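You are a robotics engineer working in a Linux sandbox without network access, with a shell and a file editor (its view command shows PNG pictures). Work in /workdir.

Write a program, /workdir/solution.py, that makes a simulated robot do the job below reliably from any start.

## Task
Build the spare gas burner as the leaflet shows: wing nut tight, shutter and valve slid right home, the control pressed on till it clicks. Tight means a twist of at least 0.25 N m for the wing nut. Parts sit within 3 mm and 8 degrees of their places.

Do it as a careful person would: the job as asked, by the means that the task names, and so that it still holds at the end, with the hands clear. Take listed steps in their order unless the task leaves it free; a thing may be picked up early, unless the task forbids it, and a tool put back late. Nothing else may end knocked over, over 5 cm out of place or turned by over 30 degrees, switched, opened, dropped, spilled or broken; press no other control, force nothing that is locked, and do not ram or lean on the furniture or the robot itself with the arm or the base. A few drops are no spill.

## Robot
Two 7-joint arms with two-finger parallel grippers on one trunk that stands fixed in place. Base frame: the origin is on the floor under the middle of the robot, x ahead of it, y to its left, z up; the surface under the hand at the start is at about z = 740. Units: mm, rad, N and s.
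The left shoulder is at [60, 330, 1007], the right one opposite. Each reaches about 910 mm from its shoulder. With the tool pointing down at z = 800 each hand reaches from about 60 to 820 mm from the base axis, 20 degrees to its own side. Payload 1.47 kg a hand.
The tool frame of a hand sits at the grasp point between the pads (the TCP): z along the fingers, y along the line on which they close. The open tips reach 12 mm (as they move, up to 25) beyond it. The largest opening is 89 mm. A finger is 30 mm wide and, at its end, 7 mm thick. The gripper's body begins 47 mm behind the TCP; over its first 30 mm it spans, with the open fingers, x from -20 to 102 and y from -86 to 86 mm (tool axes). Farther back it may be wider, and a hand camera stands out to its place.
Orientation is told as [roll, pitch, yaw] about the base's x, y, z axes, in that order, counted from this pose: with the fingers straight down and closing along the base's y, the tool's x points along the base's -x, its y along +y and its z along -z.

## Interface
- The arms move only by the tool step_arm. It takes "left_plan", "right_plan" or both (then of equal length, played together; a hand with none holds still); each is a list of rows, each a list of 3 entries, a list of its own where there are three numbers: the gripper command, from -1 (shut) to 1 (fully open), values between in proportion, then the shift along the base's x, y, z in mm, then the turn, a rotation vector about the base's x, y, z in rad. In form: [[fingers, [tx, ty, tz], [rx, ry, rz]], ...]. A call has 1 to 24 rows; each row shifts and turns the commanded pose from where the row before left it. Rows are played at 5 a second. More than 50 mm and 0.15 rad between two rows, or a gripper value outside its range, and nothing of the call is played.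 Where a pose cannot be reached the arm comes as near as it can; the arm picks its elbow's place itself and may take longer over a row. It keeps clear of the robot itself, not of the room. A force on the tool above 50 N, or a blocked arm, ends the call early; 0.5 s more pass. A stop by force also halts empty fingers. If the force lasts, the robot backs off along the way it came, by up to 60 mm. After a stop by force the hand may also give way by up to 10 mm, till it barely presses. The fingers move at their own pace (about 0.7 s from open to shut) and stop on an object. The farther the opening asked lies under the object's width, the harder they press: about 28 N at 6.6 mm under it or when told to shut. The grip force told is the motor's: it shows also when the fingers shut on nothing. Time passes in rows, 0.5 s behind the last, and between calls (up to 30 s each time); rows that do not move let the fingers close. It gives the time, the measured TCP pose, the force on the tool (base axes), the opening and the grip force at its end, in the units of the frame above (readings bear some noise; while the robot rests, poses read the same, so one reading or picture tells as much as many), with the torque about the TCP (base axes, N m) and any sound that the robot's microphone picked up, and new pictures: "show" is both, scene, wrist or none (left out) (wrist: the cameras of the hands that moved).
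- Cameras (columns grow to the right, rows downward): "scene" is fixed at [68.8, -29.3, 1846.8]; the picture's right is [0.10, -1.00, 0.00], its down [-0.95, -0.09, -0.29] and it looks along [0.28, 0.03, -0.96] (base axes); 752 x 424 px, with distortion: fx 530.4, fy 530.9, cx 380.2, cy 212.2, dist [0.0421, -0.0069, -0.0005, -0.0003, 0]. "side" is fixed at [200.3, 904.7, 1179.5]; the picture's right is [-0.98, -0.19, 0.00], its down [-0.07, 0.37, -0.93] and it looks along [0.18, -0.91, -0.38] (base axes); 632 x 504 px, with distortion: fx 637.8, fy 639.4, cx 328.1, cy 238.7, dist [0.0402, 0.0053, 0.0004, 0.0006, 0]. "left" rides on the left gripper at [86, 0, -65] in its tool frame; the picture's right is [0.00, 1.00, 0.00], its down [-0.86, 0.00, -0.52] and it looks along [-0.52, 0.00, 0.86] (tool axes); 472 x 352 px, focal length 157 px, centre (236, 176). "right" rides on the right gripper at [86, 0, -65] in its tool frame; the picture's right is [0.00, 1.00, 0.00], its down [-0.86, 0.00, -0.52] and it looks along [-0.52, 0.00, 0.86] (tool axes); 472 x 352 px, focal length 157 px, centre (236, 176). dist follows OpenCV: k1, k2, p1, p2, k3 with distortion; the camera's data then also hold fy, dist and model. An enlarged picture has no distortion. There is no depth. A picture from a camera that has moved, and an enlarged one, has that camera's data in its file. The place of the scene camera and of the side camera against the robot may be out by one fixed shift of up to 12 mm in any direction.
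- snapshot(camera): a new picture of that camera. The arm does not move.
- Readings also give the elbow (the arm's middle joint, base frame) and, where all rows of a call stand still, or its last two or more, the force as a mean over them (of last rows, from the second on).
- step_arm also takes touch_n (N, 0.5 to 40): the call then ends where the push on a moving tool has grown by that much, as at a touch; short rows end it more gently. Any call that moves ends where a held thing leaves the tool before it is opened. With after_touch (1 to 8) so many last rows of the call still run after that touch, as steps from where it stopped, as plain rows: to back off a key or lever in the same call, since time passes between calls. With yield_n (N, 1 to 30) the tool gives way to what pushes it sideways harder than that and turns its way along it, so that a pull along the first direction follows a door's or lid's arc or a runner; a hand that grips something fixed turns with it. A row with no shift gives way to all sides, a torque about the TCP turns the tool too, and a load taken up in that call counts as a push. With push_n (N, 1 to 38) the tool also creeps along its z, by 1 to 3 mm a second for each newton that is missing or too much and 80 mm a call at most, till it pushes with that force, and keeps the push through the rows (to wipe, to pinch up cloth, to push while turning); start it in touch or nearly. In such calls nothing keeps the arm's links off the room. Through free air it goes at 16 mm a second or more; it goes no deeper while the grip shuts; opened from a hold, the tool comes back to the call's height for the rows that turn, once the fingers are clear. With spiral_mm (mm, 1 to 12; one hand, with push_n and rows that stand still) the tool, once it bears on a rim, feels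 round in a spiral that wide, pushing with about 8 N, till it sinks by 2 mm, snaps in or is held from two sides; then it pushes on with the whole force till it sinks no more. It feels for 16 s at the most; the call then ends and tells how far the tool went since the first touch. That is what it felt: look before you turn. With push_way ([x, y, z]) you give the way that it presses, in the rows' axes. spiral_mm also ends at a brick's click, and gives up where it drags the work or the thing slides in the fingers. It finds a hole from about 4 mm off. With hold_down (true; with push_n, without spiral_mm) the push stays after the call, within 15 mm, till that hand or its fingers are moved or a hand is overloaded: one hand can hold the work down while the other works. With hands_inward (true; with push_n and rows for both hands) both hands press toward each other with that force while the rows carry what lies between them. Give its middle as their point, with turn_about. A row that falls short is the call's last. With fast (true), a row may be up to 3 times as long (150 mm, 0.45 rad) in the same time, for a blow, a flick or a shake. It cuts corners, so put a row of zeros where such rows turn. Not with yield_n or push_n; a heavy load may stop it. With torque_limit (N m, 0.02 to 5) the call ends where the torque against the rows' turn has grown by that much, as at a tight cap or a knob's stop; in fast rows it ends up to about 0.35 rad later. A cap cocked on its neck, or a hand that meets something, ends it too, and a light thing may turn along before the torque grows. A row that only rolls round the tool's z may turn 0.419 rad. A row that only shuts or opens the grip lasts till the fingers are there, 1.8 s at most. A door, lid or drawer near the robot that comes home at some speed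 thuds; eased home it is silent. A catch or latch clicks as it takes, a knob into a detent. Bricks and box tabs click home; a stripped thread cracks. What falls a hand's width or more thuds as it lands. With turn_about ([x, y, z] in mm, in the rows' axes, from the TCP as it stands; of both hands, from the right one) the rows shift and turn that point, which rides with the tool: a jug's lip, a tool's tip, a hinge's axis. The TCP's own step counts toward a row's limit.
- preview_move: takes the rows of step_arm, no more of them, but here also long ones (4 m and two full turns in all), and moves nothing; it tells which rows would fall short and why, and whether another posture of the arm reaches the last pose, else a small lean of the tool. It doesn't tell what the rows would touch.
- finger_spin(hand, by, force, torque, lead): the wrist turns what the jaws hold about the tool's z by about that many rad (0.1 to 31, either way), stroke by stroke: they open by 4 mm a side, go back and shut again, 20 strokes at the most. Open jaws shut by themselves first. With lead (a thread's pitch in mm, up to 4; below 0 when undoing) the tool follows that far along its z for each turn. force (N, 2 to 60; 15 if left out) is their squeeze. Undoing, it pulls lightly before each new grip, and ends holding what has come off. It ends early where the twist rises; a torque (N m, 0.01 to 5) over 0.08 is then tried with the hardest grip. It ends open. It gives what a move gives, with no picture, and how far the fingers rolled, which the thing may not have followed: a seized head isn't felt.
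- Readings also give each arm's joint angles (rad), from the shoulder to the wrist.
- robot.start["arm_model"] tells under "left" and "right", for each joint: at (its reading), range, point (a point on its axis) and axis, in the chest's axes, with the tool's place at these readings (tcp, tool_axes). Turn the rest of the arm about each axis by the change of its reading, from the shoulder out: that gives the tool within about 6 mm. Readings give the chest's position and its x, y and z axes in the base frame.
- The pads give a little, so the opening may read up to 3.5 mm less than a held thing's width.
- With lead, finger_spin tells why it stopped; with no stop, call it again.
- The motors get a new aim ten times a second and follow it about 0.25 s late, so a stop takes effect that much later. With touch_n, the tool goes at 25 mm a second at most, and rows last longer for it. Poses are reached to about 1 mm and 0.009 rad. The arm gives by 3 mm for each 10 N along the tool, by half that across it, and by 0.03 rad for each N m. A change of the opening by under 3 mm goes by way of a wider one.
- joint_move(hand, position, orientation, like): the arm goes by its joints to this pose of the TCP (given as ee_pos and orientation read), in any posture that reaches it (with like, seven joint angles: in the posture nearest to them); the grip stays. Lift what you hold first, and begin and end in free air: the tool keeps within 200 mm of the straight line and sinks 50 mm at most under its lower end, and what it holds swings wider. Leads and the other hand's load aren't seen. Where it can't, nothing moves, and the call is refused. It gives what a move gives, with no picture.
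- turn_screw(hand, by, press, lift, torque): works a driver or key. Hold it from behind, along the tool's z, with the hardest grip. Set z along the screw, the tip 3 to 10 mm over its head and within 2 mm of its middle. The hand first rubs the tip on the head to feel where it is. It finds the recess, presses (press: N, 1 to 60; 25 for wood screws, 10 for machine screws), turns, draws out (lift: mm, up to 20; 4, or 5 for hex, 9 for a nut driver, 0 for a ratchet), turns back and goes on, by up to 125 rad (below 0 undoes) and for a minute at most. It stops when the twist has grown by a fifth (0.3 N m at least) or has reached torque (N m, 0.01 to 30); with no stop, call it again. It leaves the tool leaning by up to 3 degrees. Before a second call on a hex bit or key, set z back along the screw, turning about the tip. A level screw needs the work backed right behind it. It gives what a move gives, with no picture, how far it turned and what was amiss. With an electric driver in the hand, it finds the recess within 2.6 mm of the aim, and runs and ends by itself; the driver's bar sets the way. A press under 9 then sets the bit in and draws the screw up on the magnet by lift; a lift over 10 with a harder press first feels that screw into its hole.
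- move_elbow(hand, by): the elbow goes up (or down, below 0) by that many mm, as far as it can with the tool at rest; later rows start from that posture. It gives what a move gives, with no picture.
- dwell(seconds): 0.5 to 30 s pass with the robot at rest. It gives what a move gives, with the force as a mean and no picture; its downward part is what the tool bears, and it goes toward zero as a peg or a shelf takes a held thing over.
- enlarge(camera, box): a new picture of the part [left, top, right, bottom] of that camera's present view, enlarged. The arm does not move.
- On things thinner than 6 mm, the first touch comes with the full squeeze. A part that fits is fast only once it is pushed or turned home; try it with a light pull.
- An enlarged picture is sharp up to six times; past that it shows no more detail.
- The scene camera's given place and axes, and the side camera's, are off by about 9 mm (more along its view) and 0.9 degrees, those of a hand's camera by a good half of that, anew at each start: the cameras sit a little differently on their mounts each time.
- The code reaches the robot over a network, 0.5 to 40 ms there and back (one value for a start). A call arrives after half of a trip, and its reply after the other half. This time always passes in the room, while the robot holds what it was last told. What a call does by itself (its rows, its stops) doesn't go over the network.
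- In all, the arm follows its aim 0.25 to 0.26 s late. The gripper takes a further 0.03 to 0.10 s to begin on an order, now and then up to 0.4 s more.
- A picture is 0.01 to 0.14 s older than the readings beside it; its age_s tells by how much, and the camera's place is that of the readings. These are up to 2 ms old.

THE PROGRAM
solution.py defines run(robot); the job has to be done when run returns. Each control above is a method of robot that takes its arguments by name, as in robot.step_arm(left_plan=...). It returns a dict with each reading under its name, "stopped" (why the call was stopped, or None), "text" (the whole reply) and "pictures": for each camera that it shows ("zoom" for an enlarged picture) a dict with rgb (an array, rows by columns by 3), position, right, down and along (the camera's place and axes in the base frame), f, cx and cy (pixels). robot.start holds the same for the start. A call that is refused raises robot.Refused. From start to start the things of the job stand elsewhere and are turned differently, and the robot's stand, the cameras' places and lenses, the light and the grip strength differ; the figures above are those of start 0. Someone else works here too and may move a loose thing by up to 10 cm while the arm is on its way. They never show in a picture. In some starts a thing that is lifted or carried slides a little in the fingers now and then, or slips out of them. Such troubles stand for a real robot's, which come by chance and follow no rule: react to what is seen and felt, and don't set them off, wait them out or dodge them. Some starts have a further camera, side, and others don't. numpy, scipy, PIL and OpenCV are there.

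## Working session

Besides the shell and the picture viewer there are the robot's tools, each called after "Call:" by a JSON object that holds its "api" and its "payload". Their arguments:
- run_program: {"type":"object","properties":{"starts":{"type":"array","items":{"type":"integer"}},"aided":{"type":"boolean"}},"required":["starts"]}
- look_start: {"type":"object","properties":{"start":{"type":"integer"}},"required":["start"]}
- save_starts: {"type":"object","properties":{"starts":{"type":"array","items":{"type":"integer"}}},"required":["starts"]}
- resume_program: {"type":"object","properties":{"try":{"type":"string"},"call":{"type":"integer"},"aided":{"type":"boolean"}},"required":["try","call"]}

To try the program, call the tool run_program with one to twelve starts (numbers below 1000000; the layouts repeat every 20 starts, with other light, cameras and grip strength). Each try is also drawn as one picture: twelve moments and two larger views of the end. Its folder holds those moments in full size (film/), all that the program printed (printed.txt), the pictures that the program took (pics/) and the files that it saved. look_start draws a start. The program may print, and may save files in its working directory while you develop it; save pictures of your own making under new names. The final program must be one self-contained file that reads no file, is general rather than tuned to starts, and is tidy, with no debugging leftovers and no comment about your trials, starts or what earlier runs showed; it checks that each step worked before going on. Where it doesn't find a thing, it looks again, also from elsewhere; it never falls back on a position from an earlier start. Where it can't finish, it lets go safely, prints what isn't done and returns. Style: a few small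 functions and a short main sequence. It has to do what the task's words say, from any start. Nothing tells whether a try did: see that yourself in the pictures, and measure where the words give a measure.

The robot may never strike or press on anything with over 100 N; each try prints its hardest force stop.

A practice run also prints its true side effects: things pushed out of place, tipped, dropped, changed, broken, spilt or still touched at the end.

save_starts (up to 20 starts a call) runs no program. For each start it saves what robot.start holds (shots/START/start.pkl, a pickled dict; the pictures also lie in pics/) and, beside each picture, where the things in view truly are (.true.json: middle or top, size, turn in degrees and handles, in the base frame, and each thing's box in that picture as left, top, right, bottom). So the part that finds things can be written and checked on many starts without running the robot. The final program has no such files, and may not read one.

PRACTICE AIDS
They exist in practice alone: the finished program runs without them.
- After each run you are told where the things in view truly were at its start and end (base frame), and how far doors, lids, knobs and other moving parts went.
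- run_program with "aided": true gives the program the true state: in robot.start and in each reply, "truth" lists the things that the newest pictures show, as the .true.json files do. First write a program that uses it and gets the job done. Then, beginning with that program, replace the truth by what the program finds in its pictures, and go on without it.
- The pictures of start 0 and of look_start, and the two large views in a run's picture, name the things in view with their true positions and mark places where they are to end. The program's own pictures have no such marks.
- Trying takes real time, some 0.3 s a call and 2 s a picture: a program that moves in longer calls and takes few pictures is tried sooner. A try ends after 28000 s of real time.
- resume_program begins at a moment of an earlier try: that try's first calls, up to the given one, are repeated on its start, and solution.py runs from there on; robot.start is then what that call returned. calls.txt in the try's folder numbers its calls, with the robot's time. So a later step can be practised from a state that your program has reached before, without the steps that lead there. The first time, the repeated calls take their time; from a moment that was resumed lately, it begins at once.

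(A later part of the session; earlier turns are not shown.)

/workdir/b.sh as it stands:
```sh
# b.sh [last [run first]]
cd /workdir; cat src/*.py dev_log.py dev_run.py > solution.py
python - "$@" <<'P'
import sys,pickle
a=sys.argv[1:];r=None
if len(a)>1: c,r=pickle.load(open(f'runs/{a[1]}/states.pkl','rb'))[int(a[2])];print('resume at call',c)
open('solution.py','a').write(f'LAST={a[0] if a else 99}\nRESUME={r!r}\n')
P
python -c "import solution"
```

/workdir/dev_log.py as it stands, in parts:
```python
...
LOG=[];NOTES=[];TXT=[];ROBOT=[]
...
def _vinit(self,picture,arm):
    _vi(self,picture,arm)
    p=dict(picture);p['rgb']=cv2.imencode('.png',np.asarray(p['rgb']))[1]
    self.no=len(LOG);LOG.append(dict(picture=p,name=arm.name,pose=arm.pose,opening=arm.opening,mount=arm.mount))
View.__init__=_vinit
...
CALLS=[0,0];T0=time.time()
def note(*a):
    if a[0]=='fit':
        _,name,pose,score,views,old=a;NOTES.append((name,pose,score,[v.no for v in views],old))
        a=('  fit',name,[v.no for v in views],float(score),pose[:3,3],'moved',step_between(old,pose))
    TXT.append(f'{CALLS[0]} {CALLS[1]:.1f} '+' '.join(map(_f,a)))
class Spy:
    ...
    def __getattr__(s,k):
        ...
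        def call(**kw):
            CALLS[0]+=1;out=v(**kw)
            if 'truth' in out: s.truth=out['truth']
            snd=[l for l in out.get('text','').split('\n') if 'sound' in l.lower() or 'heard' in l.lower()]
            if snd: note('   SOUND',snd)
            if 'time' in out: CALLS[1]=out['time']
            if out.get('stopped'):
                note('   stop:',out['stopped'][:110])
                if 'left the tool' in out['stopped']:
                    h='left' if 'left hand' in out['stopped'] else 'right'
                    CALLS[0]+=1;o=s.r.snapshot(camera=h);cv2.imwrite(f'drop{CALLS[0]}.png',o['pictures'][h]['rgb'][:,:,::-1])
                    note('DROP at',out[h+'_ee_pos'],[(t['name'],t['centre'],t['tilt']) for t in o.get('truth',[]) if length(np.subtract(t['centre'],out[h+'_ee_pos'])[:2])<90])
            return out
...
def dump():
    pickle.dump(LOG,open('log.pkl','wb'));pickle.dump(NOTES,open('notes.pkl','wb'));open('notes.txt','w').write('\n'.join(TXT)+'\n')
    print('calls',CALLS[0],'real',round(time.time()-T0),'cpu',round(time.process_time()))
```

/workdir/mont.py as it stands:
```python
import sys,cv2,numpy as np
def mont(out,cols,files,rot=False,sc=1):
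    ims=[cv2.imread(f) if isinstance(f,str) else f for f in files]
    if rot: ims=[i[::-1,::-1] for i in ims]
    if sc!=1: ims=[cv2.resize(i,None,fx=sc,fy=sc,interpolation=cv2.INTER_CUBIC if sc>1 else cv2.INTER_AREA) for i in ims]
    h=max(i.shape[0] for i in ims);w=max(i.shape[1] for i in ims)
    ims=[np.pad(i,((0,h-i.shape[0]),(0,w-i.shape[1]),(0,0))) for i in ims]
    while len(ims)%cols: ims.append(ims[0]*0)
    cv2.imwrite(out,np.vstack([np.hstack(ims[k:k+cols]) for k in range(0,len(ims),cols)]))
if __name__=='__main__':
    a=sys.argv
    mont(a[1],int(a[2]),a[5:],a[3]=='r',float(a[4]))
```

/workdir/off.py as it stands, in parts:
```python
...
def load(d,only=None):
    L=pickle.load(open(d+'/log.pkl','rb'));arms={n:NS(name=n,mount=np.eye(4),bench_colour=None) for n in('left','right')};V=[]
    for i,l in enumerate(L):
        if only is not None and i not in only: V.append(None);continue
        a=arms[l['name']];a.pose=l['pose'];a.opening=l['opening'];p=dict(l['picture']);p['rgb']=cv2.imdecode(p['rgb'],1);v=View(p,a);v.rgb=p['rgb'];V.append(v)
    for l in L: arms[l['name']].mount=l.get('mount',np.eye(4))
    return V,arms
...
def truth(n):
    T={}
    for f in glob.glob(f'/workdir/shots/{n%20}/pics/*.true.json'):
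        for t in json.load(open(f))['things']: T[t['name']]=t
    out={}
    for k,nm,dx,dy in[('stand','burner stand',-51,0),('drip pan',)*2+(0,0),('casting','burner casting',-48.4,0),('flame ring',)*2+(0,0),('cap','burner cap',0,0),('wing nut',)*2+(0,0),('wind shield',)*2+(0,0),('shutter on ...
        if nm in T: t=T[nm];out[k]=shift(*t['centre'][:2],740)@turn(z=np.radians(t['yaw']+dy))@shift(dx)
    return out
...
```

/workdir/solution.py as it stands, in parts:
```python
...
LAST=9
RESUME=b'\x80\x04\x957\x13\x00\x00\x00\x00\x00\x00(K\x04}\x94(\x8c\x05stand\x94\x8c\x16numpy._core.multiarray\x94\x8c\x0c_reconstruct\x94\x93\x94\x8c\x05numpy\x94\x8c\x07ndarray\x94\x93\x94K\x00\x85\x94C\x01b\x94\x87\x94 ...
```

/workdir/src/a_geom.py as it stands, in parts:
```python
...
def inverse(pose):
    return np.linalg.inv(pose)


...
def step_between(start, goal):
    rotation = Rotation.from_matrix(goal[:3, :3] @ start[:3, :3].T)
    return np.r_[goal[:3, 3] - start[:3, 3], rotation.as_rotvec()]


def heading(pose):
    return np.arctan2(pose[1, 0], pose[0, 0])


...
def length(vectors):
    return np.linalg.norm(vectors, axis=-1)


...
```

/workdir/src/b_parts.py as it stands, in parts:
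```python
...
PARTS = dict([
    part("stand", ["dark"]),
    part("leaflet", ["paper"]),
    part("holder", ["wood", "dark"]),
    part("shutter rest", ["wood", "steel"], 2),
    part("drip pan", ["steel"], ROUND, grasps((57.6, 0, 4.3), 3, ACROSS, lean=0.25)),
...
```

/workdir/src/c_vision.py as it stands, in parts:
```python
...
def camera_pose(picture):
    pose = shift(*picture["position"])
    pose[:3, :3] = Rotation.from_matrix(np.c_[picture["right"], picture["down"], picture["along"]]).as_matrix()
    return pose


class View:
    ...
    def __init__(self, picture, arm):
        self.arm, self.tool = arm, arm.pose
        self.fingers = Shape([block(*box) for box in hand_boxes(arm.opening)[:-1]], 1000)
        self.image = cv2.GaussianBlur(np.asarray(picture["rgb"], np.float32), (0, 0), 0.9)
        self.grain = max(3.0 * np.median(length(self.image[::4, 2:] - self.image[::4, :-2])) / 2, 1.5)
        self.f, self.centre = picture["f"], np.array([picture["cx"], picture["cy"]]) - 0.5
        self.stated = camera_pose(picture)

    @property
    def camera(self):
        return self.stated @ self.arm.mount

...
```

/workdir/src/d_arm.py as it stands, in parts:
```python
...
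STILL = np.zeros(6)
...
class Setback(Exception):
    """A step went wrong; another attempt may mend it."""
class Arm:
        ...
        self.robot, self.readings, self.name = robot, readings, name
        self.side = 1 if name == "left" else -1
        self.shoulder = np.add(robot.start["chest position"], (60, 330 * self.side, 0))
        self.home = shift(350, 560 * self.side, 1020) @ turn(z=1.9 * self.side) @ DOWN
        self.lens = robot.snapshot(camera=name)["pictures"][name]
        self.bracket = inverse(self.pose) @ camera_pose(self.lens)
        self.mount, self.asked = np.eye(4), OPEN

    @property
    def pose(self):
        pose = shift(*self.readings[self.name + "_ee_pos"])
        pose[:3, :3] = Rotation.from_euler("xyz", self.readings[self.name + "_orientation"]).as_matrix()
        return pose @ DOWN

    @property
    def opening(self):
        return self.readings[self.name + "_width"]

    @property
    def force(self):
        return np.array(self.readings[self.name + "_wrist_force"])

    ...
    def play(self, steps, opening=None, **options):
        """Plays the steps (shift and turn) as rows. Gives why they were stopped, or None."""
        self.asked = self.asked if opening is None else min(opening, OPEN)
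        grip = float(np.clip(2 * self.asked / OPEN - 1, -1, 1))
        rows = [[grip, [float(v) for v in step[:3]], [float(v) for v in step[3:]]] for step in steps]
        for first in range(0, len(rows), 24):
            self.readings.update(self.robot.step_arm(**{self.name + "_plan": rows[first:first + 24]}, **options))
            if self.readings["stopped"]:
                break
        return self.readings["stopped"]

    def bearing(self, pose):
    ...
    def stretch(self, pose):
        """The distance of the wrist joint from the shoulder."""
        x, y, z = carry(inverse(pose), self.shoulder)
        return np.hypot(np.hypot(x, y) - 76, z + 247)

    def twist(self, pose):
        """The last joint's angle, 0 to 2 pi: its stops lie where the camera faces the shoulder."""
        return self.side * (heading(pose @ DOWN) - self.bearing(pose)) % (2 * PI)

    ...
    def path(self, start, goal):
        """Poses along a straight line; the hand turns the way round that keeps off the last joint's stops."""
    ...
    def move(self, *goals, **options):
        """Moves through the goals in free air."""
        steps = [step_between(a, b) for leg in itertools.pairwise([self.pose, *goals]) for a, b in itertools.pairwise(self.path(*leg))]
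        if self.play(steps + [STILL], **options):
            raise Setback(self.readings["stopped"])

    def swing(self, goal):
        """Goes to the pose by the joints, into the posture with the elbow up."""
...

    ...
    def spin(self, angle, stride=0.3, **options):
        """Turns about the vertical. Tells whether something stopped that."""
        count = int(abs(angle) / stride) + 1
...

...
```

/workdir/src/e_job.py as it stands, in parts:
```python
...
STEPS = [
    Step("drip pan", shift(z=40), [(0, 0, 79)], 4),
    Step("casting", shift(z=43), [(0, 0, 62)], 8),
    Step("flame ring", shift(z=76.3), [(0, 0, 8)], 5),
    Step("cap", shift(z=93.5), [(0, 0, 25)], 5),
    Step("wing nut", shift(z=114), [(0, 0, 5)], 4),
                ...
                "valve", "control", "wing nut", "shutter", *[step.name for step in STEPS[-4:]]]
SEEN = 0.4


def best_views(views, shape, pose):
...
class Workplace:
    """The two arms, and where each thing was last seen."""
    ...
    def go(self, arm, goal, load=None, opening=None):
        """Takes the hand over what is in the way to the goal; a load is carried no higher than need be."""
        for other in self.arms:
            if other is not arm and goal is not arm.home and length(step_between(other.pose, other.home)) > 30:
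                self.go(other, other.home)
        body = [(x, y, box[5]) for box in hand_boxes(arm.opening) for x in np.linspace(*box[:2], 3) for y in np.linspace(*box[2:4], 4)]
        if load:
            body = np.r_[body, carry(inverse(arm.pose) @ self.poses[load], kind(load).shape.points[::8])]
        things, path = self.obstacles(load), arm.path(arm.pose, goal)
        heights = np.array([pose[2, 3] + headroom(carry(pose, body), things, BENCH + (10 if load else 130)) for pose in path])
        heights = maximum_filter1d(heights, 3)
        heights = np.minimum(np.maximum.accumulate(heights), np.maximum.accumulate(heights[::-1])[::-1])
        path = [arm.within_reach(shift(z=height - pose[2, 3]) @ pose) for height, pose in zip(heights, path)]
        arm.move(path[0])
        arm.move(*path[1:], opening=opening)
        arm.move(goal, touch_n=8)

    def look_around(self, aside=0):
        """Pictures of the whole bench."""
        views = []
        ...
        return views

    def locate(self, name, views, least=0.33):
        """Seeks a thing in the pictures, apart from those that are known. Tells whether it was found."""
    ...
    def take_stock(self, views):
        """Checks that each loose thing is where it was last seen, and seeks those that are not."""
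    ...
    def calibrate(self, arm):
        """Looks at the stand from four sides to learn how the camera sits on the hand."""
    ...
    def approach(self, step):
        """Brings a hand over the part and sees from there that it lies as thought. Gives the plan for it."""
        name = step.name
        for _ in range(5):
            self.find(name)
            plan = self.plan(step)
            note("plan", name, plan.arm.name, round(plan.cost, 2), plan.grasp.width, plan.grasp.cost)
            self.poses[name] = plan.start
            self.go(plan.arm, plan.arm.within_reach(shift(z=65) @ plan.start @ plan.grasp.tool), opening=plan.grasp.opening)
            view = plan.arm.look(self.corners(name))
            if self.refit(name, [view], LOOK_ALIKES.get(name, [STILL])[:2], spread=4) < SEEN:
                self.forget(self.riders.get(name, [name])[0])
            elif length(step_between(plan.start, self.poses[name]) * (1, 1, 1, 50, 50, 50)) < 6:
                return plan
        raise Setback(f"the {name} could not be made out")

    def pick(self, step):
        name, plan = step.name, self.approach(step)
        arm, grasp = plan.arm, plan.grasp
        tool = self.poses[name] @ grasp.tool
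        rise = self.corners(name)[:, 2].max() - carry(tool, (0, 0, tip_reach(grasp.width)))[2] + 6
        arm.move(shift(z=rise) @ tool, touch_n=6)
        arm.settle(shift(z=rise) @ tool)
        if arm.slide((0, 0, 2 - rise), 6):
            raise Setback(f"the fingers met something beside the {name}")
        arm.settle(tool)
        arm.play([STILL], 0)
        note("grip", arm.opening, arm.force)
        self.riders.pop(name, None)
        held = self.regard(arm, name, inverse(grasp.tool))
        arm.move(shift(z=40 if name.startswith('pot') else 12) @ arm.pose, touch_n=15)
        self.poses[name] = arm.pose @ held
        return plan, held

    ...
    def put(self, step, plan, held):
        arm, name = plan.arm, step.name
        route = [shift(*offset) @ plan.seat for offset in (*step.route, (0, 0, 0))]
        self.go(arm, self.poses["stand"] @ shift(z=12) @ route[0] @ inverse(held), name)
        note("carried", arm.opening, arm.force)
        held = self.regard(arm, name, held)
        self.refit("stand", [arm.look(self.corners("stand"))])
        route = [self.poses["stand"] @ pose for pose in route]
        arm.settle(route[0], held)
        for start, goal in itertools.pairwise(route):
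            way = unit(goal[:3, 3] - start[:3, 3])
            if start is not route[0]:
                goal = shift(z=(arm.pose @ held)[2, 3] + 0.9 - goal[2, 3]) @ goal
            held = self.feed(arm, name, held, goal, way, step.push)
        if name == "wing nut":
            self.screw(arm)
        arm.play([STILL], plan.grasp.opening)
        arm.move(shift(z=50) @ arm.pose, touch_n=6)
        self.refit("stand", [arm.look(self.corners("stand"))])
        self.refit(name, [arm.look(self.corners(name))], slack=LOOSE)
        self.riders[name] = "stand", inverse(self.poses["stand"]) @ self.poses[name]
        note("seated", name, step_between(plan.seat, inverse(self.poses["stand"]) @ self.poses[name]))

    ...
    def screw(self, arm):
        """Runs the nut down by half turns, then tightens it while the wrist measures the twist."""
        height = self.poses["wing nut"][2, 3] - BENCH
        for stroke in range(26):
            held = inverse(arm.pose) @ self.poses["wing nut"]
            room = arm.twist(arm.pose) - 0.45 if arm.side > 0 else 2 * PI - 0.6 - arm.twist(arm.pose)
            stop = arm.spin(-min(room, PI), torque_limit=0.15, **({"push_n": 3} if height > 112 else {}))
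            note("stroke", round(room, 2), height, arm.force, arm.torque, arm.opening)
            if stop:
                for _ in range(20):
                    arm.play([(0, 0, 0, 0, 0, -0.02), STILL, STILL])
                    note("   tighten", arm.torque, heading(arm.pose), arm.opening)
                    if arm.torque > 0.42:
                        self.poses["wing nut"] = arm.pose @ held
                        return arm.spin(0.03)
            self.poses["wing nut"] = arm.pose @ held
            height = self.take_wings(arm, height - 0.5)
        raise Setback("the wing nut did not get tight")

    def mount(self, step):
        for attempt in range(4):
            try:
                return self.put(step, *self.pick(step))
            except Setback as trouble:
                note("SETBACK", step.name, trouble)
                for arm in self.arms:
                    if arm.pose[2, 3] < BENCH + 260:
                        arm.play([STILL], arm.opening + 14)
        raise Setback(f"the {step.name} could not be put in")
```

View /tmp/m.png

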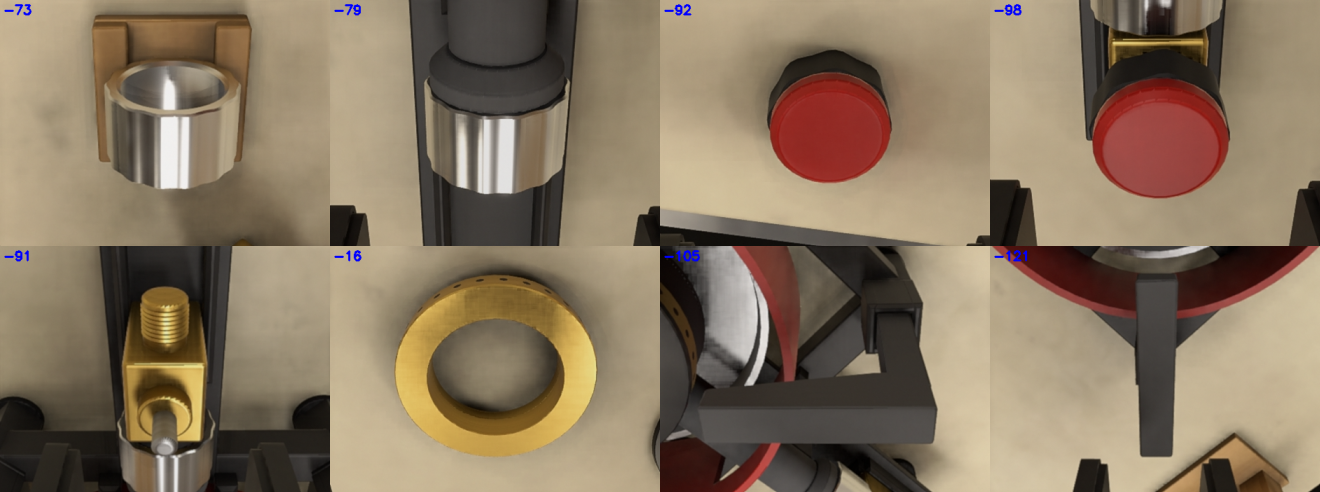

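```bash
cd /workdir && cat > t_b.py <<'E'
from off import *
for n in (22,26,28,32,39):
    V,_=load(f'runs/014_start{n}',range(6,14));tr=truth(n)
    for i in (6,10):
        vs=V[i:i+4];arm=vs[0].arm;arm.mount=np.eye(4)
        p,s=calibrate(arm,vs,PARTS['stand'].shape,tr['stand']);m=step_between(np.eye(4),arm.mount)
        B=np.array([step_between(np.eye(4),inverse(inverse(vs[0].tool)@vs[0].stated)@inverse(v.tool)@v.stated) for v in vs])
        # bias lsq
        A=np.concatenate([np.c_[v.tool[:3,:3],np.eye(3)[:,:2]] for v in vs]);b=np.concatenate([v.stated[:3,3]-v.tool[:3,3] for v in vs])
        x=np.linalg.lstsq(A,b,rcond=None)[0]
        br=inverse(vs[0].tool)@vs[0].stated
        for v in vs: v.stated=v.tool@br
        arm.mount=np.eye(4)
        p2,s2=calibrate(arm,vs,PARTS['stand'].shape,tr['stand'])
        print(n,arm.name,'stated %.3f tcp %.3f'%(s,s2),'bias',x[3:],'res',np.std(A@x-b).round(2),'rot sd',B[:,3:].std(0)*1000,'dp',(p-p2)[:2,3])
E
python t_b.py
```

```text
22 right stated 0.660 tcp 0.661 bias [-0.708 -0.255] res 0.04 rot sd [0.96  0.847 0.705] dp [-0.472 -0.441]
22 left stated 0.631 tcp 0.619 bias [-0.311 -0.486] res 0.12 rot sd [0.424 0.931 0.874] dp [-0.074 -0.735]
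26 right stated 0.609 tcp 0.631 bias [-0.585 -0.387] res 0.15 rot sd [1.262 1.    0.668] dp [-0.752 -0.742]
26 left stated 0.580 tcp 0.588 bias [-0.127 -0.506] res 0.13 rot sd [1.154 0.51  0.521] dp [-0.286 -0.726]
28 right stated 0.638 tcp 0.634 bias [-0.091 -0.984] res 0.09 rot sd [0.46  0.476 0.51 ] dp [-0.25  -1.131]
28 left stated 0.630 tcp 0.616 bias [ 0.528 -0.796] res 0.1 rot sd [1.103 0.986 0.722] dp [ 0.156 -0.651]
32 right stated 0.646 tcp 0.646 bias [-0.088  0.862] res 0.06 rot sd [1.379 1.523 0.705] dp [0.3   1.308]
32 left stated 0.639 tcp 0.646 bias [-0.534  0.288] res 0.09 rot sd [2.092 1.677 1.096] dp [-0.295  0.915]
39 right stated 0.591 tcp 0.595 bias [0.39  0.344] res 0.13 rot sd [0.773 1.29  0.51 ] dp [0.66  0.264]
39 left stated 0.635 tcp 0.620 bias [0.001 0.251] res 0.19 rot sd [1.47  1.074 0.707] dp [0.397 0.233]
```

```bash
cd /workdir && cp -r src src_v1 && python - <<'E'
import re
def sub(f,a,b,c=1):
    s=open(f).read();assert a in s,(f,a);open(f,'w').write(s.replace(a,b) if c==0 else s.replace(a,b,c))
f='src/c_vision.py'
sub(f,"        self.stated = camera_pose(picture)\n","")
sub(f,"return self.stated @ self.arm.mount","return self.tool @ self.arm.bracket @ self.arm.mount")
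f='src/d_arm.py'
sub(f,'''                break
        return self.readings["stopped"]''','''                break
        if "left the tool" in (self.readings["stopped"] or ""):
            raise Setback("it slipped out of the fingers")
        return self.readings["stopped"]''')
sub(f,'''    @property
    def force(self):''','''    @property
    def holding(self):
        return self.asked == 0 and self.opening > 2

    @property
    def force(self):''')
f='src/e_job.py'
sub(f,'''        arm.move(*path[1:], opening=opening)
''','''        arm.move(*path[1:], opening=opening)
        if length(step_between(arm.pose, path[-1]) * TURN_WEIGHT) > 8:
            note("SWING", step_between(arm.pose, path[-1]), arm.stretch(path[-1]), arm.twist(path[-1]), arm.readings[arm.name + "_joint angles"])
            arm.swing(path[-1])
''')
sub(f,"SEEN = 0.4\n","SEEN = 0.4\nTURN_WEIGHT = np.array([1, 1, 1, 50, 50, 50])\n")
sub(f,"(1, 1, 1, 50, 50, 50)) < 6","TURN_WEIGHT) < 6")
sub(f,'''                for _ in range(20):
                    arm.play([(0, 0, 0, 0, 0, -0.02), STILL, STILL])
                    note("   tighten", arm.torque, heading(arm.pose), arm.opening)
                    if arm.torque > 0.42:
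                        self.poses["wing nut"] = arm.pose @ held
                        return arm.spin(0.03)
''','''                for _ in range(12):
                    before = arm.torque
                    arm.play([(0, 0, 0, 0, 0, -0.04), STILL, STILL])
                    note("   tighten", arm.torque, heading(arm.pose), arm.opening)
                    if (before + arm.torque) / 2 > 0.42:
                        self.poses["wing nut"] = arm.pose @ held
                        return
''')
sub(f,'''        note("grip", arm.opening, arm.force)
''','''        note("grip", arm.opening, arm.force, arm.readings[arm.name + "_joint angles"])
        if abs(arm.opening - grasp.width - 0.7) > 2.6:
            arm.play([STILL], grasp.opening)
            raise Setback(f"the fingers did not close on the {name} as they should")
''')
sub(f,'''        note("carried", arm.opening, arm.force)''','''        note("carried", arm.opening, arm.force, arm.readings[arm.name + "_joint angles"])''')
s=open(f).read();i=s.index("    def mount(self")
s=s[:i]+'''    def mount(self, step):
        hold = None
        for attempt in range(6):
            try:
                hold = hold or self.pick(step)
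                return self.put(step, *hold)
            except Setback as trouble:
                note("SETBACK", step.name, trouble)
                if "to be seen" in str(trouble) or "made out" in str(trouble):
                    break
                if hold and hold[0].arm.holding and attempt < 2:
                    continue
                hold = None
                for arm in self.arms:
                    if arm.asked == 0:
                        arm.play([STILL], arm.opening + 14)
        raise Setback(f"the {step.name} could not be put in")
'''
open(f,'w').write(s)
f='dev_log.py'
sub(f,"mount=arm.mount))","mount=arm.mount,bracket=arm.bracket))")
sub(f,"CALLS[0]+=1;o=s.r.snapshot(camera=h)","CALLS[0]+=2;s.r.dwell(seconds=1.5);o=s.r.snapshot(camera=h)")
sub(f,"note('DROP at',out[h+'_ee_pos'],","note('DROP at',out[h+'_ee_pos'],out[h+'_width'],o[h+'_width'] if h+'_width' in o else '',")
sub(f,"if length(np.subtract(t['centre'],out[h+'_ee_pos'])[:2])<90])","if CUR[0].rstrip(' 1234') in t['name']])")
sub(f,"LOG=[];","CUR=[''];LOG=[];")
f='off.py'
sub(f,"a.opening=l['opening'];","a.opening=l['opening'];a.bracket=l['bracket'] if 'bracket' in l else getattr(a,'bracket',inverse(l['pose'])@camera_pose(l['picture']));")
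E
cat > dev_run.py <<'E'
def run(robot):
    robot=Spy(robot);S={}
    try:
        work=Workplace(robot);first=0
        if RESUME:
            first,work.poses,work.riders,mounts=pickle.loads(RESUME)
            for a,m in zip(work.arms,mounts): a.mount,a.bracket=m;a.asked=a.opening
        else:
            for arm in work.arms: arm.swing(arm.home)
            views=work.look_around();work.locate('stand',views,0.15)
            for arm in work.arms[::-1]: work.calibrate(arm)
            work.take_stock(views)
        for i,step in list(enumerate(STEPS))[first:LAST]:
            S[i]=(CALLS[0],pickle.dumps((i,work.poses,work.riders,[(a.mount,a.bracket) for a in work.arms])))
            CUR[0]=step.name
            try: work.mount(step)
            except Setback as e:
                print(e);note('FAILED',e)
                if i in (1,2,3,7): break
        for arm in work.arms: work.go(arm,arm.home)
        note('TRUTH',[(t['name'],t['centre'],t['yaw'],t['tilt']) for t in robot.snapshot(camera='scene').get('truth',[])])
    except Exception: print(traceback.format_exc()[-300:]);note(traceback.format_exc())
    dump();pickle.dump(S,open('states.pkl','wb'))
E
sh b.sh; python - <<'E'
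import json,glob
print(json.load(open(glob.glob('/workdir/shots/0/pics/*scene.true.json')[0]))['things'][0])
E
```

```text
{'name': 'burner stand', 'centre': [488.0, 68.0, 798.0], 'size': [289.0, 187.0, 116.0], 'yaw': -97.0, 'tilt': 0, 'foot_top_z': [740.0, 856.0], 'box': [264, 110, 408, 215]}
```

Call:
{"api": "run_program", "payload": {"starts": [101,102,103,106,113,119,104,105,108,109], "aided": true}}

```text
start 101: the program ran to its end; ended at 660 s after 503 calls; force stops 0; side effects: gb arm0 is still touched; picture: runs/018_start101/film.png
truly, at the start (base frame, mm): burner stand middle [623.0, -32.0, 798.0], turned -87.0 degrees; drip pan middle [492.0, -460.0, 747.0], turned -73.0 degrees; burner casting middle [425.0, 7.0, 760.0], turned -90.0 degrees; flame ring middle [606.0, -239.0, 749.0], turned 0.0 degrees; burner cap middle [647.0, -459.0, 747.0], turned -143.0 degrees; wind shield middle [739.0, 269.0, 770.0], turned -35.0 degrees; gas valve middle [468.0, -219.0, 769.0], turned 60.0 degrees; air shutter middle [454.0, -139.0, 761.0], turned 6.0 degrees; pot support middle [469.0, 315.0, 793.0], turned -166.0 degrees; pot support middle [480.0, 272.0, 793.0], turned -166.0 degrees; pot support middle [491.0, 230.0, 793.0], turned -166.0 degrees; pot support middle [502.0, 187.0, 793.0], turned -166.0 degrees; wing nut middle [672.0, -362.0, 749.0], turned -158.0 degrees; gas control middle [412.0, -295.0, 749.0], turned -65.0 degrees; support holder middle [477.0, 249.0, 760.0], turned -76.0 degrees; shutter rest middle [454.0, -139.0, 745.0], turned -84.0 degrees
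truly, at the end (base frame, mm): burner stand middle [623.0, -32.0, 798.0], turned -87.0 degrees; drip pan middle [621.0, 19.0, 787.0], turned -84.0 degrees; burner casting middle [623.0, -30.0, 803.0], turned -87.0 degrees; flame ring middle [621.0, 19.0, 824.0], turned 24.0 degrees; burner cap middle [620.0, 19.0, 840.0], turned -86.0 degrees; wind shield middle [619.0, 19.0, 810.0], turned -87.0 degrees; gas valve middle [629.0, -131.0, 809.0], turned -87.0 degrees; air shutter middle [627.0, -105.0, 808.0], turned 5.0 degrees; pot support middle [671.0, -19.0, 905.0], turned -48.0 degrees; pot support middle [480.0, 272.0, 793.0], turned -166.0 degrees; pot support middle [491.0, 229.0, 793.0], turned -166.0 degrees; pot support middle [502.0, 187.0, 793.0], turned -166.0 degrees; wing nut middle [620.0, 19.0, 856.0], turned -132.0 degrees; gas control middle [629.0, -132.0, 836.0], turned -5.0 degrees; leaflet middle [876.0, -103.0, 873.0], turned -83.0 degrees; shutter rest middle [454.0, -138.0, 745.0], turned -85.0 degrees
call
    CALLS[0]+=1;out=v(**kw)
                    ~^^^^^^
           ~~~~~~~~~~~~^^
Refused: it found no way there; nothing moved

calls 503 real 925 cpu 78

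start 102: the program ran to its end; ended at 864 s after 677 calls; force stops 0; side effects: none; picture: runs/018_start102/film.png
truly, at the start (base frame, mm): burner stand middle [489.0, -51.0, 798.0], turned 88.0 degrees; drip pan middle [401.0, -393.0, 747.0], turned 123.0 degrees; burner casting middle [276.0, 68.0, 760.0], turned -63.0 degrees; flame ring middle [658.0, -265.0, 749.0], turned 100.0 degrees; burner cap middle [545.0, -347.0, 747.0], turned -178.0 degrees; wind shield middle [506.0, 390.0, 770.0], turned -143.0 degrees; gas valve middle [334.0, -216.0, 769.0], turned 64.0 degrees; air shutter middle [272.0, -80.0, 761.0], turned 23.0 degrees; pot support middle [325.0, 411.0, 793.0], turned -173.0 degrees; pot support middle [330.0, 367.0, 793.0], turned -173.0 degrees; pot support middle [336.0, 323.0, 793.0], turned -173.0 degrees; pot support middle [341.0, 280.0, 793.0], turned -173.0 degrees; wing nut middle [389.0, -241.0, 749.0], turned -74.0 degrees; gas control middle [274.0, -184.0, 749.0], turned 69.0 degrees; shutter rest middle [272.0, -80.0, 745.0], turned -67.0 degrees; leaflet middle [731.0, 74.0, 873.0], turned -91.0 degrees
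truly, at the end (base frame, mm): burner stand middle [489.0, -51.0, 798.0], turned 88.0 degrees; drip pan middle [488.0, -101.0, 787.0], turned 159.0 degrees; burner casting middle [489.0, -53.0, 803.0], turned 88.0 degrees; flame ring middle [488.0, -101.0, 824.0], turned 173.0 degrees; burner cap middle [488.0, -102.0, 840.0], turned -147.0 degrees; wind shield middle [488.0, -102.0, 810.0], turned 89.0 degrees; gas valve middle [492.0, 50.0, 809.0], turned 88.0 degrees; air shutter middle [491.0, 22.0, 808.0], turned 179.0 degrees; pot support middle [430.0, -40.0, 827.0], turned 133.0 degrees; pot support middle [426.0, -159.0, 827.0], turned -137.0 degrees; pot support middle [546.0, -163.0, 827.0], turned -47.0 degrees; pot support middle [549.0, -43.0, 827.0], turned 43.0 degrees; wing nut middle [488.0, -101.0, 856.0], turned -132.0 degrees; gas control middle [493.0, 51.0, 836.0], turned 114.0 degrees; support holder middle [323.0, 344.0, 760.0], turned -82.0 degrees
calls 677 real 1172 cpu 83

start 103: the program ran to its end; ended at 829 s after 658 calls; force stops 0; side effects: none; picture: runs/018_start103/film.png
truly, at the start (base frame, mm): burner stand middle [572.0, -30.0, 798.0], turned -83.0 degrees; drip pan middle [398.0, -365.0, 747.0], turned -86.0 degrees; burner casting middle [391.0, 97.0, 760.0], turned -89.0 degrees; flame ring middle [576.0, -269.0, 749.0], turned 3.0 degrees; burner cap middle [568.0, -403.0, 747.0], turned 82.0 degrees; wind shield middle [614.0, 371.0, 770.0], turned 29.0 degrees; gas valve middle [430.0, -159.0, 769.0], turned -80.0 degrees; air shutter middle [367.0, -43.0, 761.0], turned 9.0 degrees; pot support middle [433.0, 403.0, 793.0], turned 163.0 degrees; pot support middle [420.0, 361.0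, 793.0], turned 163.0 degrees; pot support middle [408.0, 319.0, 793.0], turned 163.0 degrees; pot support middle [395.0, 277.0, 793.0], turned 163.0 degrees; wing nut middle [444.0, -256.0, 749.0], turned -167.0 degrees; gas control middle [369.0, -203.0, 749.0], turned -107.0 degrees; shutter rest middle [367.0, -43.0, 745.0], turned -81.0 degrees; support holder middle [406.0, 343.0, 760.0], turned -107.0 degrees
truly, at the end (base frame, mm): burner stand middle [572.0, -30.0, 798.0], turned -83.0 degrees; drip pan middle [567.0, 20.0, 787.0], turned -102.0 degrees; burner casting middle [572.0, -27.0, 803.0], turned -83.0 degrees; flame ring middle [567.0, 22.0, 824.0], turned 43.0 degrees; burner cap middle [566.0, 21.0, 840.0], turned 127.0 degrees; wind shield middle [566.0, 21.0, 810.0], turned -83.0 degrees; gas valve middle [583.0, -128.0, 809.0], turned -83.0 degrees; air shutter middle [581.0, -102.0, 808.0], turned -125.0 degrees; pot support middle [633.0, -32.0, 827.0], turned -38.0 degrees; pot support middle [619.0, 87.0, 827.0], turned 52.0 degrees; pot support middle [500.0, 73.0, 827.0], turned 142.0 degrees; pot support middle [514.0, -46.0, 827.0], turned -128.0 degrees; wing nut middle [566.0, 21.0, 856.0], turned -122.0 degrees; gas control middle [584.0, -129.0, 836.0], turned -38.0 degrees; support holder middle [404.0, 342.0, 760.0], turned -106.0 degrees
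calls 658 real 1203 cpu 85

start 106: the program ran to its end; ended at 890 s after 738 calls; force stops 0; side effects: none; picture: runs/018_start106/film.png
truly, at the start (base frame, mm): burner stand middle [584.0, -54.0, 798.0], turned -88.0 degrees; drip pan middle [498.0, -359.0, 747.0], turned -97.0 degrees; burner casting middle [415.0, 8.0, 760.0], turned -88.0 degrees; flame ring middle [686.0, -270.0, 749.0], turned 94.0 degrees; burner cap middle [719.0, -468.0, 747.0], turned 8.0 degrees; wind shield middle [660.0, 276.0, 770.0], turned -17.0 degrees; gas valve middle [426.0, -193.0, 769.0], turned -55.0 degrees; air shutter middle [450.0, -120.0, 761.0], turned 0.0 degrees; pot support middle [438.0, 292.0, 793.0], turned -175.0 degrees; pot support middle [442.0, 248.0, 793.0], turned -175.0 degrees; pot support middle [445.0, 204.0, 793.0], turned -175.0 degrees; pot support middle [449.0, 161.0, 793.0], turned -175.0 degrees; wing nut middle [730.0, -173.0, 749.0], turned 63.0 degrees; gas control middle [388.0, -270.0, 749.0], turned 92.0 degrees; support holder middle [435.0, 226.0, 760.0], turned -85.0 degrees; shutter rest middle [450.0, -120.0, 745.0], turned -90.0 degrees
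truly, at the end (base frame, mm): burner stand middle [584.0, -54.0, 798.0], turned -88.0 degrees; drip pan middle [582.0, -2.0, 787.0], turned -68.0 degrees; burner casting middle [584.0, -51.0, 803.0], turned -88.0 degrees; flame ring middle [583.0, -2.0, 824.0], turned 123.0 degrees; burner cap middle [583.0, -3.0, 840.0], turned 39.0 degrees; wind shield middle [583.0, -3.0, 810.0], turned -88.0 degrees; gas valve middle [588.0, -153.0, 809.0], turned -88.0 degrees; air shutter middle [587.0, -126.0, 808.0], turned 2.0 degrees; pot support middle [644.0, -61.0, 827.0], turned -43.0 degrees; pot support middle [641.0, 59.0, 827.0], turned 47.0 degrees; pot support middle [521.0, 55.0, 827.0], turned 137.0 degrees; pot support middle [525.0, -65.0, 827.0], turned -133.0 degrees; wing nut middle [583.0, -3.0, 856.0], turned 52.0 degrees; gas control middle [588.0, -154.0, 837.0], turned 170.0 degrees; support holder middle [435.0, 226.0, 760.0], turned -85.0 degrees
calls 738 real 1245 cpu 98

start 113: the program ran to its end; ended at 823 s after 648 calls; force stops 0; side effects: none; picture: runs/018_start113/film.png
truly, at the start (base frame, mm): burner stand middle [500.0, 53.0, 798.0], turned 90.0 degrees; drip pan middle [309.0, -329.0, 747.0], turned -99.0 degrees; burner casting middle [330.0, 175.0, 760.0], turned -85.0 degrees; flame ring middle [499.0, -175.0, 749.0], turned 7.0 degrees; burner cap middle [539.0, -351.0, 747.0], turned -48.0 degrees; wind shield middle [556.0, 387.0, 770.0], turned 143.0 degrees; gas valve middle [358.0, -10.0, 769.0], turned -98.0 degrees; air shutter middle [298.0, 42.0, 761.0], turned 19.0 degrees; pot support middle [352.0, 440.0, 793.0], turned -178.0 degrees; pot support middle [353.0, 396.0, 793.0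], turned -178.0 degrees; pot support middle [354.0, 352.0, 793.0], turned -178.0 degrees; pot support middle [355.0, 308.0, 793.0], turned -178.0 degrees; wing nut middle [347.0, -108.0, 749.0], turned -170.0 degrees; gas control middle [369.0, -173.0, 749.0], turned -10.0 degrees; shutter rest middle [298.0, 42.0, 745.0], turned -71.0 degrees; support holder middle [345.0, 374.0, 760.0], turned -88.0 degrees
truly, at the end (base frame, mm): burner stand middle [500.0, 53.0, 798.0], turned 90.0 degrees; drip pan middle [501.0, 2.0, 787.0], turned -123.0 degrees; burner casting middle [500.0, 51.0, 803.0], turned 90.0 degrees; flame ring middle [501.0, 2.0, 824.0], turned 26.0 degrees; burner cap middle [501.0, 2.0, 840.0], turned -30.0 degrees; wind shield middle [500.0, 2.0, 810.0], turned 90.0 degrees; gas valve middle [500.0, 152.0, 809.0], turned 90.0 degrees; air shutter middle [500.0, 126.0, 808.0], turned 57.0 degrees; pot support middle [440.0, 62.0, 827.0], turned 135.0 degrees; pot support middle [440.0, -57.0, 827.0], turned -135.0 degrees; pot support middle [560.0, -57.0, 827.0], turned -45.0 degrees; pot support middle [560.0, 62.0, 827.0], turned 45.0 degrees; wing nut middle [500.0, 3.0, 856.0], turned -137.0 degrees; gas control middle [500.0, 153.0, 836.0], turned -45.0 degrees; support holder middle [344.0, 374.0, 760.0], turned -88.0 degrees
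calls 648 real 1141 cpu 86

start 119: the program ran to its end; ended at 254 s after 176 calls; force stops 0; side effects: gb ring is still touched; picture: runs/018_start119/film.png
truly, at the start (base frame, mm): burner stand middle [627.0, 32.0, 798.0], turned -86.0 degrees; drip pan middle [435.0, -357.0, 747.0], turned 180.0 degrees; burner casting middle [438.0, 128.0, 760.0], turned -85.0 degrees; flame ring middle [721.0, -207.0, 749.0], turned 88.0 degrees; burner cap middle [515.0, -204.0, 747.0], turned -13.0 degrees; wind shield middle [732.0, 363.0, 770.0], turned -7.0 degrees; gas valve middle [455.0, -82.0, 769.0], turned 14.0 degrees; air shutter middle [464.0, -2.0, 761.0], turned -6.0 degrees; pot support middle [450.0, 453.0, 793.0], turned -155.0 degrees; pot support middle [469.0, 413.0, 793.0], turned -155.0 degrees; pot support middle [488.0, 374.0, 793.0], turned -155.0 degrees; pot support middle [507.0, 334.0, 793.0], turned -155.0 degrees; wing nut middle [584.0, -333.0, 749.0], turned -70.0 degrees; gas control middle [425.0, -168.0, 749.0], turned -10.0 degrees; shutter rest middle [464.0, -2.0, 745.0], turned -96.0 degrees; support holder middle [471.0, 390.0, 760.0], turned -65.0 degrees
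truly, at the end (base frame, mm): burner stand middle [627.0, 32.0, 798.0], turned -86.0 degrees; drip pan middle [623.0, 83.0, 787.0], turned 150.0 degrees; burner casting middle [626.0, 34.0, 803.0], turned -86.0 degrees; flame ring middle [656.0, -12.0, 880.0], turned 91.0 degrees; burner cap middle [515.0, -204.0, 747.0], turned -13.0 degrees; wind shield middle [732.0, 363.0, 770.0], turned -7.0 degrees; gas valve middle [455.0, -82.0, 769.0], turned 14.0 degrees; air shutter middle [464.0, -2.0, 761.0], turned -6.0 degrees; pot support middle [450.0, 453.0, 793.0], turned -155.0 degrees; pot support middle [469.0, 413.0, 793.0], turned -155.0 degrees; pot support middle [488.0, 374.0, 793.0], turned -155.0 degrees; pot support middle [507.0, 334.0, 793.0], turned -155.0 degrees; wing nut middle [584.0, -333.0, 749.0], turned -70.0 degrees; gas control middle [425.0, -168.0, 749.0], turned -10.0 degrees; leaflet middle [891.0, 31.0, 873.0], turned -93.0 degrees; shutter rest middle [464.0, -2.0, 745.0], turned -96.0 degrees
call
    CALLS[0]+=1;out=v(**kw)
                    ~^^^^^^
           ~~~~~~~~~~~~^^
Refused: it found no way there; nothing moved

calls 176 real 417 cpu 62

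start 104: the program ran to its end; ended at 334 s after 272 calls; force stops 0; side effects: gb ring is still touched; picture: runs/018_start104/film.png
truly, at the start (base frame, mm): burner stand middle [551.0, 66.0, 798.0], turned -98.0 degrees; drip pan middle [419.0, -384.0, 747.0], turned 2.0 degrees; burner casting middle [330.0, 120.0, 760.0], turned -91.0 degrees; flame ring middle [598.0, -170.0, 749.0], turned -91.0 degrees; burner cap middle [573.0, -332.0, 747.0], turned 10.0 degrees; wind shield middle [556.0, 373.0, 770.0], turned 38.0 degrees; gas valve middle [405.0, -146.0, 769.0], turned -121.0 degrees; air shutter middle [344.0, -24.0, 761.0], turned -38.0 degrees; pot support middle [335.0, 395.0, 793.0], turned -175.0 degrees; pot support middle [339.0, 352.0, 793.0], turned -175.0 degrees; pot support middle [343.0, 308.0, 793.0], turned -175.0 degrees; pot support middle [346.0, 264.0, 793.0], turned -175.0 degrees; wing nut middle [393.0, -225.0, 749.0], turned 17.0 degrees; gas control middle [339.0, -139.0, 749.0], turned -74.0 degrees; shutter rest middle [344.0, -24.0, 745.0], turned -128.0 degrees; support holder middle [332.0, 329.0, 760.0], turned -85.0 degrees
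truly, at the end (base frame, mm): burner stand middle [551.0, 66.0, 798.0], turned -98.0 degrees; drip pan middle [557.0, 116.0, 787.0], turned 72.0 degrees; burner casting middle [552.0, 69.0, 803.0], turned -98.0 degrees; flame ring middle [568.0, 55.0, 885.0], turned -74.0 degrees; burner cap middle [573.0, -332.0, 747.0], turned 10.0 degrees; wind shield middle [556.0, 373.0, 770.0], turned 38.0 degrees; gas valve middle [405.0, -146.0, 769.0], turned -121.0 degrees; air shutter middle [344.0, -24.0, 761.0], turned -38.0 degrees; pot support middle [335.0, 395.0, 793.0], turned -175.0 degrees; pot support middle [339.0, 352.0, 793.0], turned -175.0 degrees; pot support middle [343.0, 308.0, 793.0], turned -175.0 degrees; pot support middle [346.0, 264.0, 793.0], turned -175.0 degrees; wing nut middle [393.0, -225.0, 749.0], turned 17.0 degrees; gas control middle [339.0, -139.0, 749.0], turned -74.0 degrees; leaflet middle [784.0, 56.0, 873.0], turned -92.0 degrees; shutter rest middle [344.0, -24.0, 745.0], turned -128.0 degrees
call
    CALLS[0]+=1;out=v(**kw)
                    ~^^^^^^
           ~~~~~~~~~~~~^^
Refused: it found no way there; nothing moved

calls 272 real 563 cpu 75

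start 105: the program ran to its end; ended at 799 s after 624 calls; force stops 0; side effects: none; picture: runs/018_start105/film.png
truly, at the start (base frame, mm): burner stand middle [474.0, 3.0, 798.0], turned -86.0 degrees; drip pan middle [339.0, -344.0, 747.0], turned 1.0 degrees; burner casting middle [308.0, 75.0, 760.0], turned -91.0 degrees; flame ring middle [547.0, -257.0, 749.0], turned 3.0 degrees; burner cap middle [478.0, -399.0, 747.0], turned 171.0 degrees; wind shield middle [537.0, 381.0, 770.0], turned -105.0 degrees; gas valve middle [356.0, -203.0, 769.0], turned -102.0 degrees; air shutter middle [313.0, -99.0, 761.0], turned -33.0 degrees; pot support middle [295.0, 366.0, 793.0], turned -159.0 degrees; pot support middle [311.0, 325.0, 793.0], turned -159.0 degrees; pot support middle [327.0, 284.0, 793.0], turned -159.0 degrees; pot support middle [342.0, 243.0, 793.0], turned -159.0 degrees; wing nut middle [468.0, -195.0, 749.0], turned 151.0 degrees; gas control middle [276.0, -237.0, 749.0], turned -111.0 degrees; shutter rest middle [313.0, -99.0, 745.0], turned -123.0 degrees; support holder middle [311.0, 301.0, 760.0], turned -69.0 degrees
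truly, at the end (base frame, mm): burner stand middle [473.0, 3.0, 798.0], turned -86.0 degrees; drip pan middle [469.0, 54.0, 787.0], turned 94.0 degrees; burner casting middle [473.0, 6.0, 803.0], turned -85.0 degrees; flame ring middle [468.0, 54.0, 824.0], turned 109.0 degrees; burner cap middle [470.0, 54.0, 840.0], turned -128.0 degrees; wind shield middle [470.0, 54.0, 810.0], turned -86.0 degrees; gas valve middle [482.0, -96.0, 809.0], turned -86.0 degrees; air shutter middle [480.0, -69.0, 808.0], turned 4.0 degrees; pot support middle [534.0, -1.0, 827.0], turned -41.0 degrees; pot support middle [524.0, 118.0, 827.0], turned 49.0 degrees; pot support middle [405.0, 109.0, 827.0], turned 139.0 degrees; pot support middle [414.0, -10.0, 827.0], turned -131.0 degrees; wing nut middle [470.0, 54.0, 856.0], turned -134.0 degrees; gas control middle [482.0, -96.0, 836.0], turned -124.0 degrees; support holder middle [309.0, 301.0, 760.0], turned -69.0 degrees
calls 624 real 1152 cpu 83

start 108: the program ran to its end; ended at 245 s after 172 calls; force stops 0; side effects: gb ring is still touched; picture: runs/018_start108/film.png
truly, at the start (base frame, mm): burner stand middle [537.0, 40.0, 798.0], turned -90.0 degrees; drip pan middle [389.0, -273.0, 747.0], turned -92.0 degrees; burner casting middle [361.0, 116.0, 760.0], turned 74.0 degrees; flame ring middle [646.0, -278.0, 749.0], turned 177.0 degrees; burner cap middle [525.0, -293.0, 747.0], turned 114.0 degrees; wind shield middle [574.0, 311.0, 770.0], turned -116.0 degrees; gas valve middle [370.0, -155.0, 769.0], turned 33.0 degrees; air shutter middle [388.0, -25.0, 761.0], turned -17.0 degrees; pot support middle [417.0, 471.0, 793.0], turned 153.0 degrees; pot support middle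 [398.0, 432.0, 793.0], turned 153.0 degrees; pot support middle [378.0, 392.0, 793.0], turned 153.0 degrees; pot support middle [358.0, 353.0, 793.0], turned 153.0 degrees; wing nut middle [510.0, -149.0, 749.0], turned -56.0 degrees; gas control middle [290.0, -255.0, 749.0], turned -16.0 degrees; shutter rest middle [388.0, -25.0, 745.0], turned -107.0 degrees; support holder middle [380.0, 416.0, 760.0], turned -117.0 degrees
truly, at the end (base frame, mm): burner stand middle [537.0, 40.0, 798.0], turned -90.0 degrees; drip pan middle [537.0, 90.0, 787.0], turned 0.0 degrees; burner casting middle [537.0, 43.0, 803.0], turned -90.0 degrees; flame ring middle [543.0, 72.0, 881.0], turned -106.0 degrees; burner cap middle [525.0, -293.0, 747.0], turned 114.0 degrees; wind shield middle [574.0, 311.0, 770.0], turned -116.0 degrees; gas valve middle [370.0, -155.0, 769.0], turned 33.0 degrees; air shutter middle [388.0, -25.0, 761.0], turned -17.0 degrees; pot support middle [417.0, 471.0, 793.0], turned 153.0 degrees; pot support middle [398.0, 432.0, 793.0], turned 153.0 degrees; pot support middle [378.0, 392.0, 793.0], turned 153.0 degrees; pot support middle [358.0, 353.0, 793.0], turned 153.0 degrees; wing nut middle [510.0, -149.0, 749.0], turned -56.0 degrees; gas control middle [290.0, -255.0, 749.0], turned -16.0 degrees; shutter rest middle [388.0, -25.0, 745.0], turned -107.0 degrees; leaflet middle [799.0, 15.0, 873.0], turned -88.0 degrees
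call
    CALLS[0]+=1;out=v(**kw)
                    ~^^^^^^
           ~~~~~~~~~~~~^^
Refused: it found no way there; nothing moved

calls 172 real 436 cpu 62

start 109: the program ran to its end; ended at 1038 s after 865 calls; force stops 0; side effects: none; picture: runs/018_start109/film.png
truly, at the start (base frame, mm): burner stand middle [503.0, 32.0, 798.0], turned -86.0 degrees; drip pan middle [338.0, -300.0, 747.0], turned 72.0 degrees; burner casting middle [260.0, 170.0, 760.0], turned -106.0 degrees; flame ring middle [509.0, -182.0, 749.0], turned -84.0 degrees; burner cap middle [533.0, -303.0, 747.0], turned 75.0 degrees; wind shield middle [576.0, 328.0, 770.0], turned -19.0 degrees; gas valve middle [295.0, -91.0, 769.0], turned 38.0 degrees; air shutter middle [289.0, 39.0, 761.0], turned -2.0 degrees; pot support middle [290.0, 437.0, 793.0], turned -159.0 degrees; pot support middle [306.0, 396.0, 793.0], turned -159.0 degrees; pot support middle [322.0, 355.0, 793.0], turned -159.0 degrees; pot support middle [338.0, 314.0, 793.0], turned -159.0 degrees; wing nut middle [346.0, -173.0, 749.0], turned -81.0 degrees; gas control middle [278.0, -180.0, 749.0], turned -25.0 degrees; shutter rest middle [289.0, 39.0, 745.0], turned -92.0 degrees; support holder middle [306.0, 372.0, 760.0], turned -69.0 degrees
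truly, at the end (base frame, mm): burner stand middle [503.0, 32.0, 798.0], turned -86.0 degrees; drip pan middle [499.0, 82.0, 787.0], turned 156.0 degrees; burner casting middle [503.0, 35.0, 803.0], turned -86.0 degrees; flame ring middle [500.0, 83.0, 824.0], turned -53.0 degrees; burner cap middle [499.0, 82.0, 840.0], turned 109.0 degrees; wind shield middle [499.0, 82.0, 810.0], turned -86.0 degrees; gas valve middle [511.0, -69.0, 809.0], turned -85.0 degrees; air shutter middle [508.0, -40.0, 808.0], turned -159.0 degrees; pot support middle [564.0, 27.0, 827.0], turned -41.0 degrees; pot support middle [555.0, 146.0, 827.0], turned 49.0 degrees; pot support middle [435.0, 138.0, 827.0], turned 139.0 degrees; pot support middle [444.0, 18.0, 827.0], turned -131.0 degrees; wing nut middle [500.0, 82.0, 856.0], turned -127.0 degrees; gas control middle [511.0, -69.0, 836.0], turned -28.0 degrees; support holder middle [303.0, 372.0, 760.0], turned -68.0 degrees
calls 865 real 1446 cpu 109
```

```bash
cd /workdir; for d in runs/018_*; do echo $d; grep -h "SWING\|DROP\|SETBACK\|FAILED" $d/notes.txt | cut -c1-200; done
```

```text
runs/018_start101
502 659.9 SWING [9.5 -15.0 3.0 | 0.3 0.4 5.7] 628.10 2.92 [3.06, -1.182, -1.705, 1.012, -1.185, 1.428, 0.084]
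runs/018_start102
runs/018_start103
499 648.1 DROP at [434.1, 403.1, 876.7] 0.00  [('pot support', [433.0, 404.0, 793.0], 2), ('pot support', [420.0, 361.0, 793.0], 2), ('pot support', [408.0, 319.0, 793.0], 2), ('pot support', [395.0, 
499 648.1 SETBACK pot support 1 it slipped out of the fingers
runs/018_start104
271 333.5 SWING [-9.0 61.8 -0.6 | 0.0 -0.2 4.7] 610.44 3.22 [3.061, -1.253, -1.6, 1.253, -1.255, 1.648, 0.613]
runs/018_start105
runs/018_start106
runs/018_start108
171 245.0 SWING [-5.8 19.5 2.4 | 0.1 0.1 4.1] 576.41 2.29 [3.061, -1.23, -1.618, 1.33, -1.234, 1.611, -0.253]
runs/018_start109
104 150.4 SETBACK drip pan the fingers did not close on the drip pan as they should
447 573.7 DROP at [502.8, 296.8, 913.4] 0.00  [('wind shield', [543.0, 279.0, 770.0], 0)]
447 573.7 SETBACK wind shield it slipped out of the fingers
644 806.0 DROP at [291.0, 436.9, 882.3] 0.00  [('pot support', [290.0, 437.0, 793.0], 2), ('pot support', [306.0, 396.0, 793.0], 1), ('pot support', [322.0, 355.0, 793.0], 2), ('pot support', [338.0, 
644 806.0 SETBACK pot support 1 it slipped out of the fingers
816 980.4 SETBACK pot support 3 the pot support 3 did not go home
runs/018_start113
runs/018_start119
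175 254.2 SWING [-31.8 93.8 4.2 | 0.0 0.0 0.7] 635.73 2.92 [3.063, -1.316, -1.588, 0.998, -1.346, 1.689, 0.094]
```

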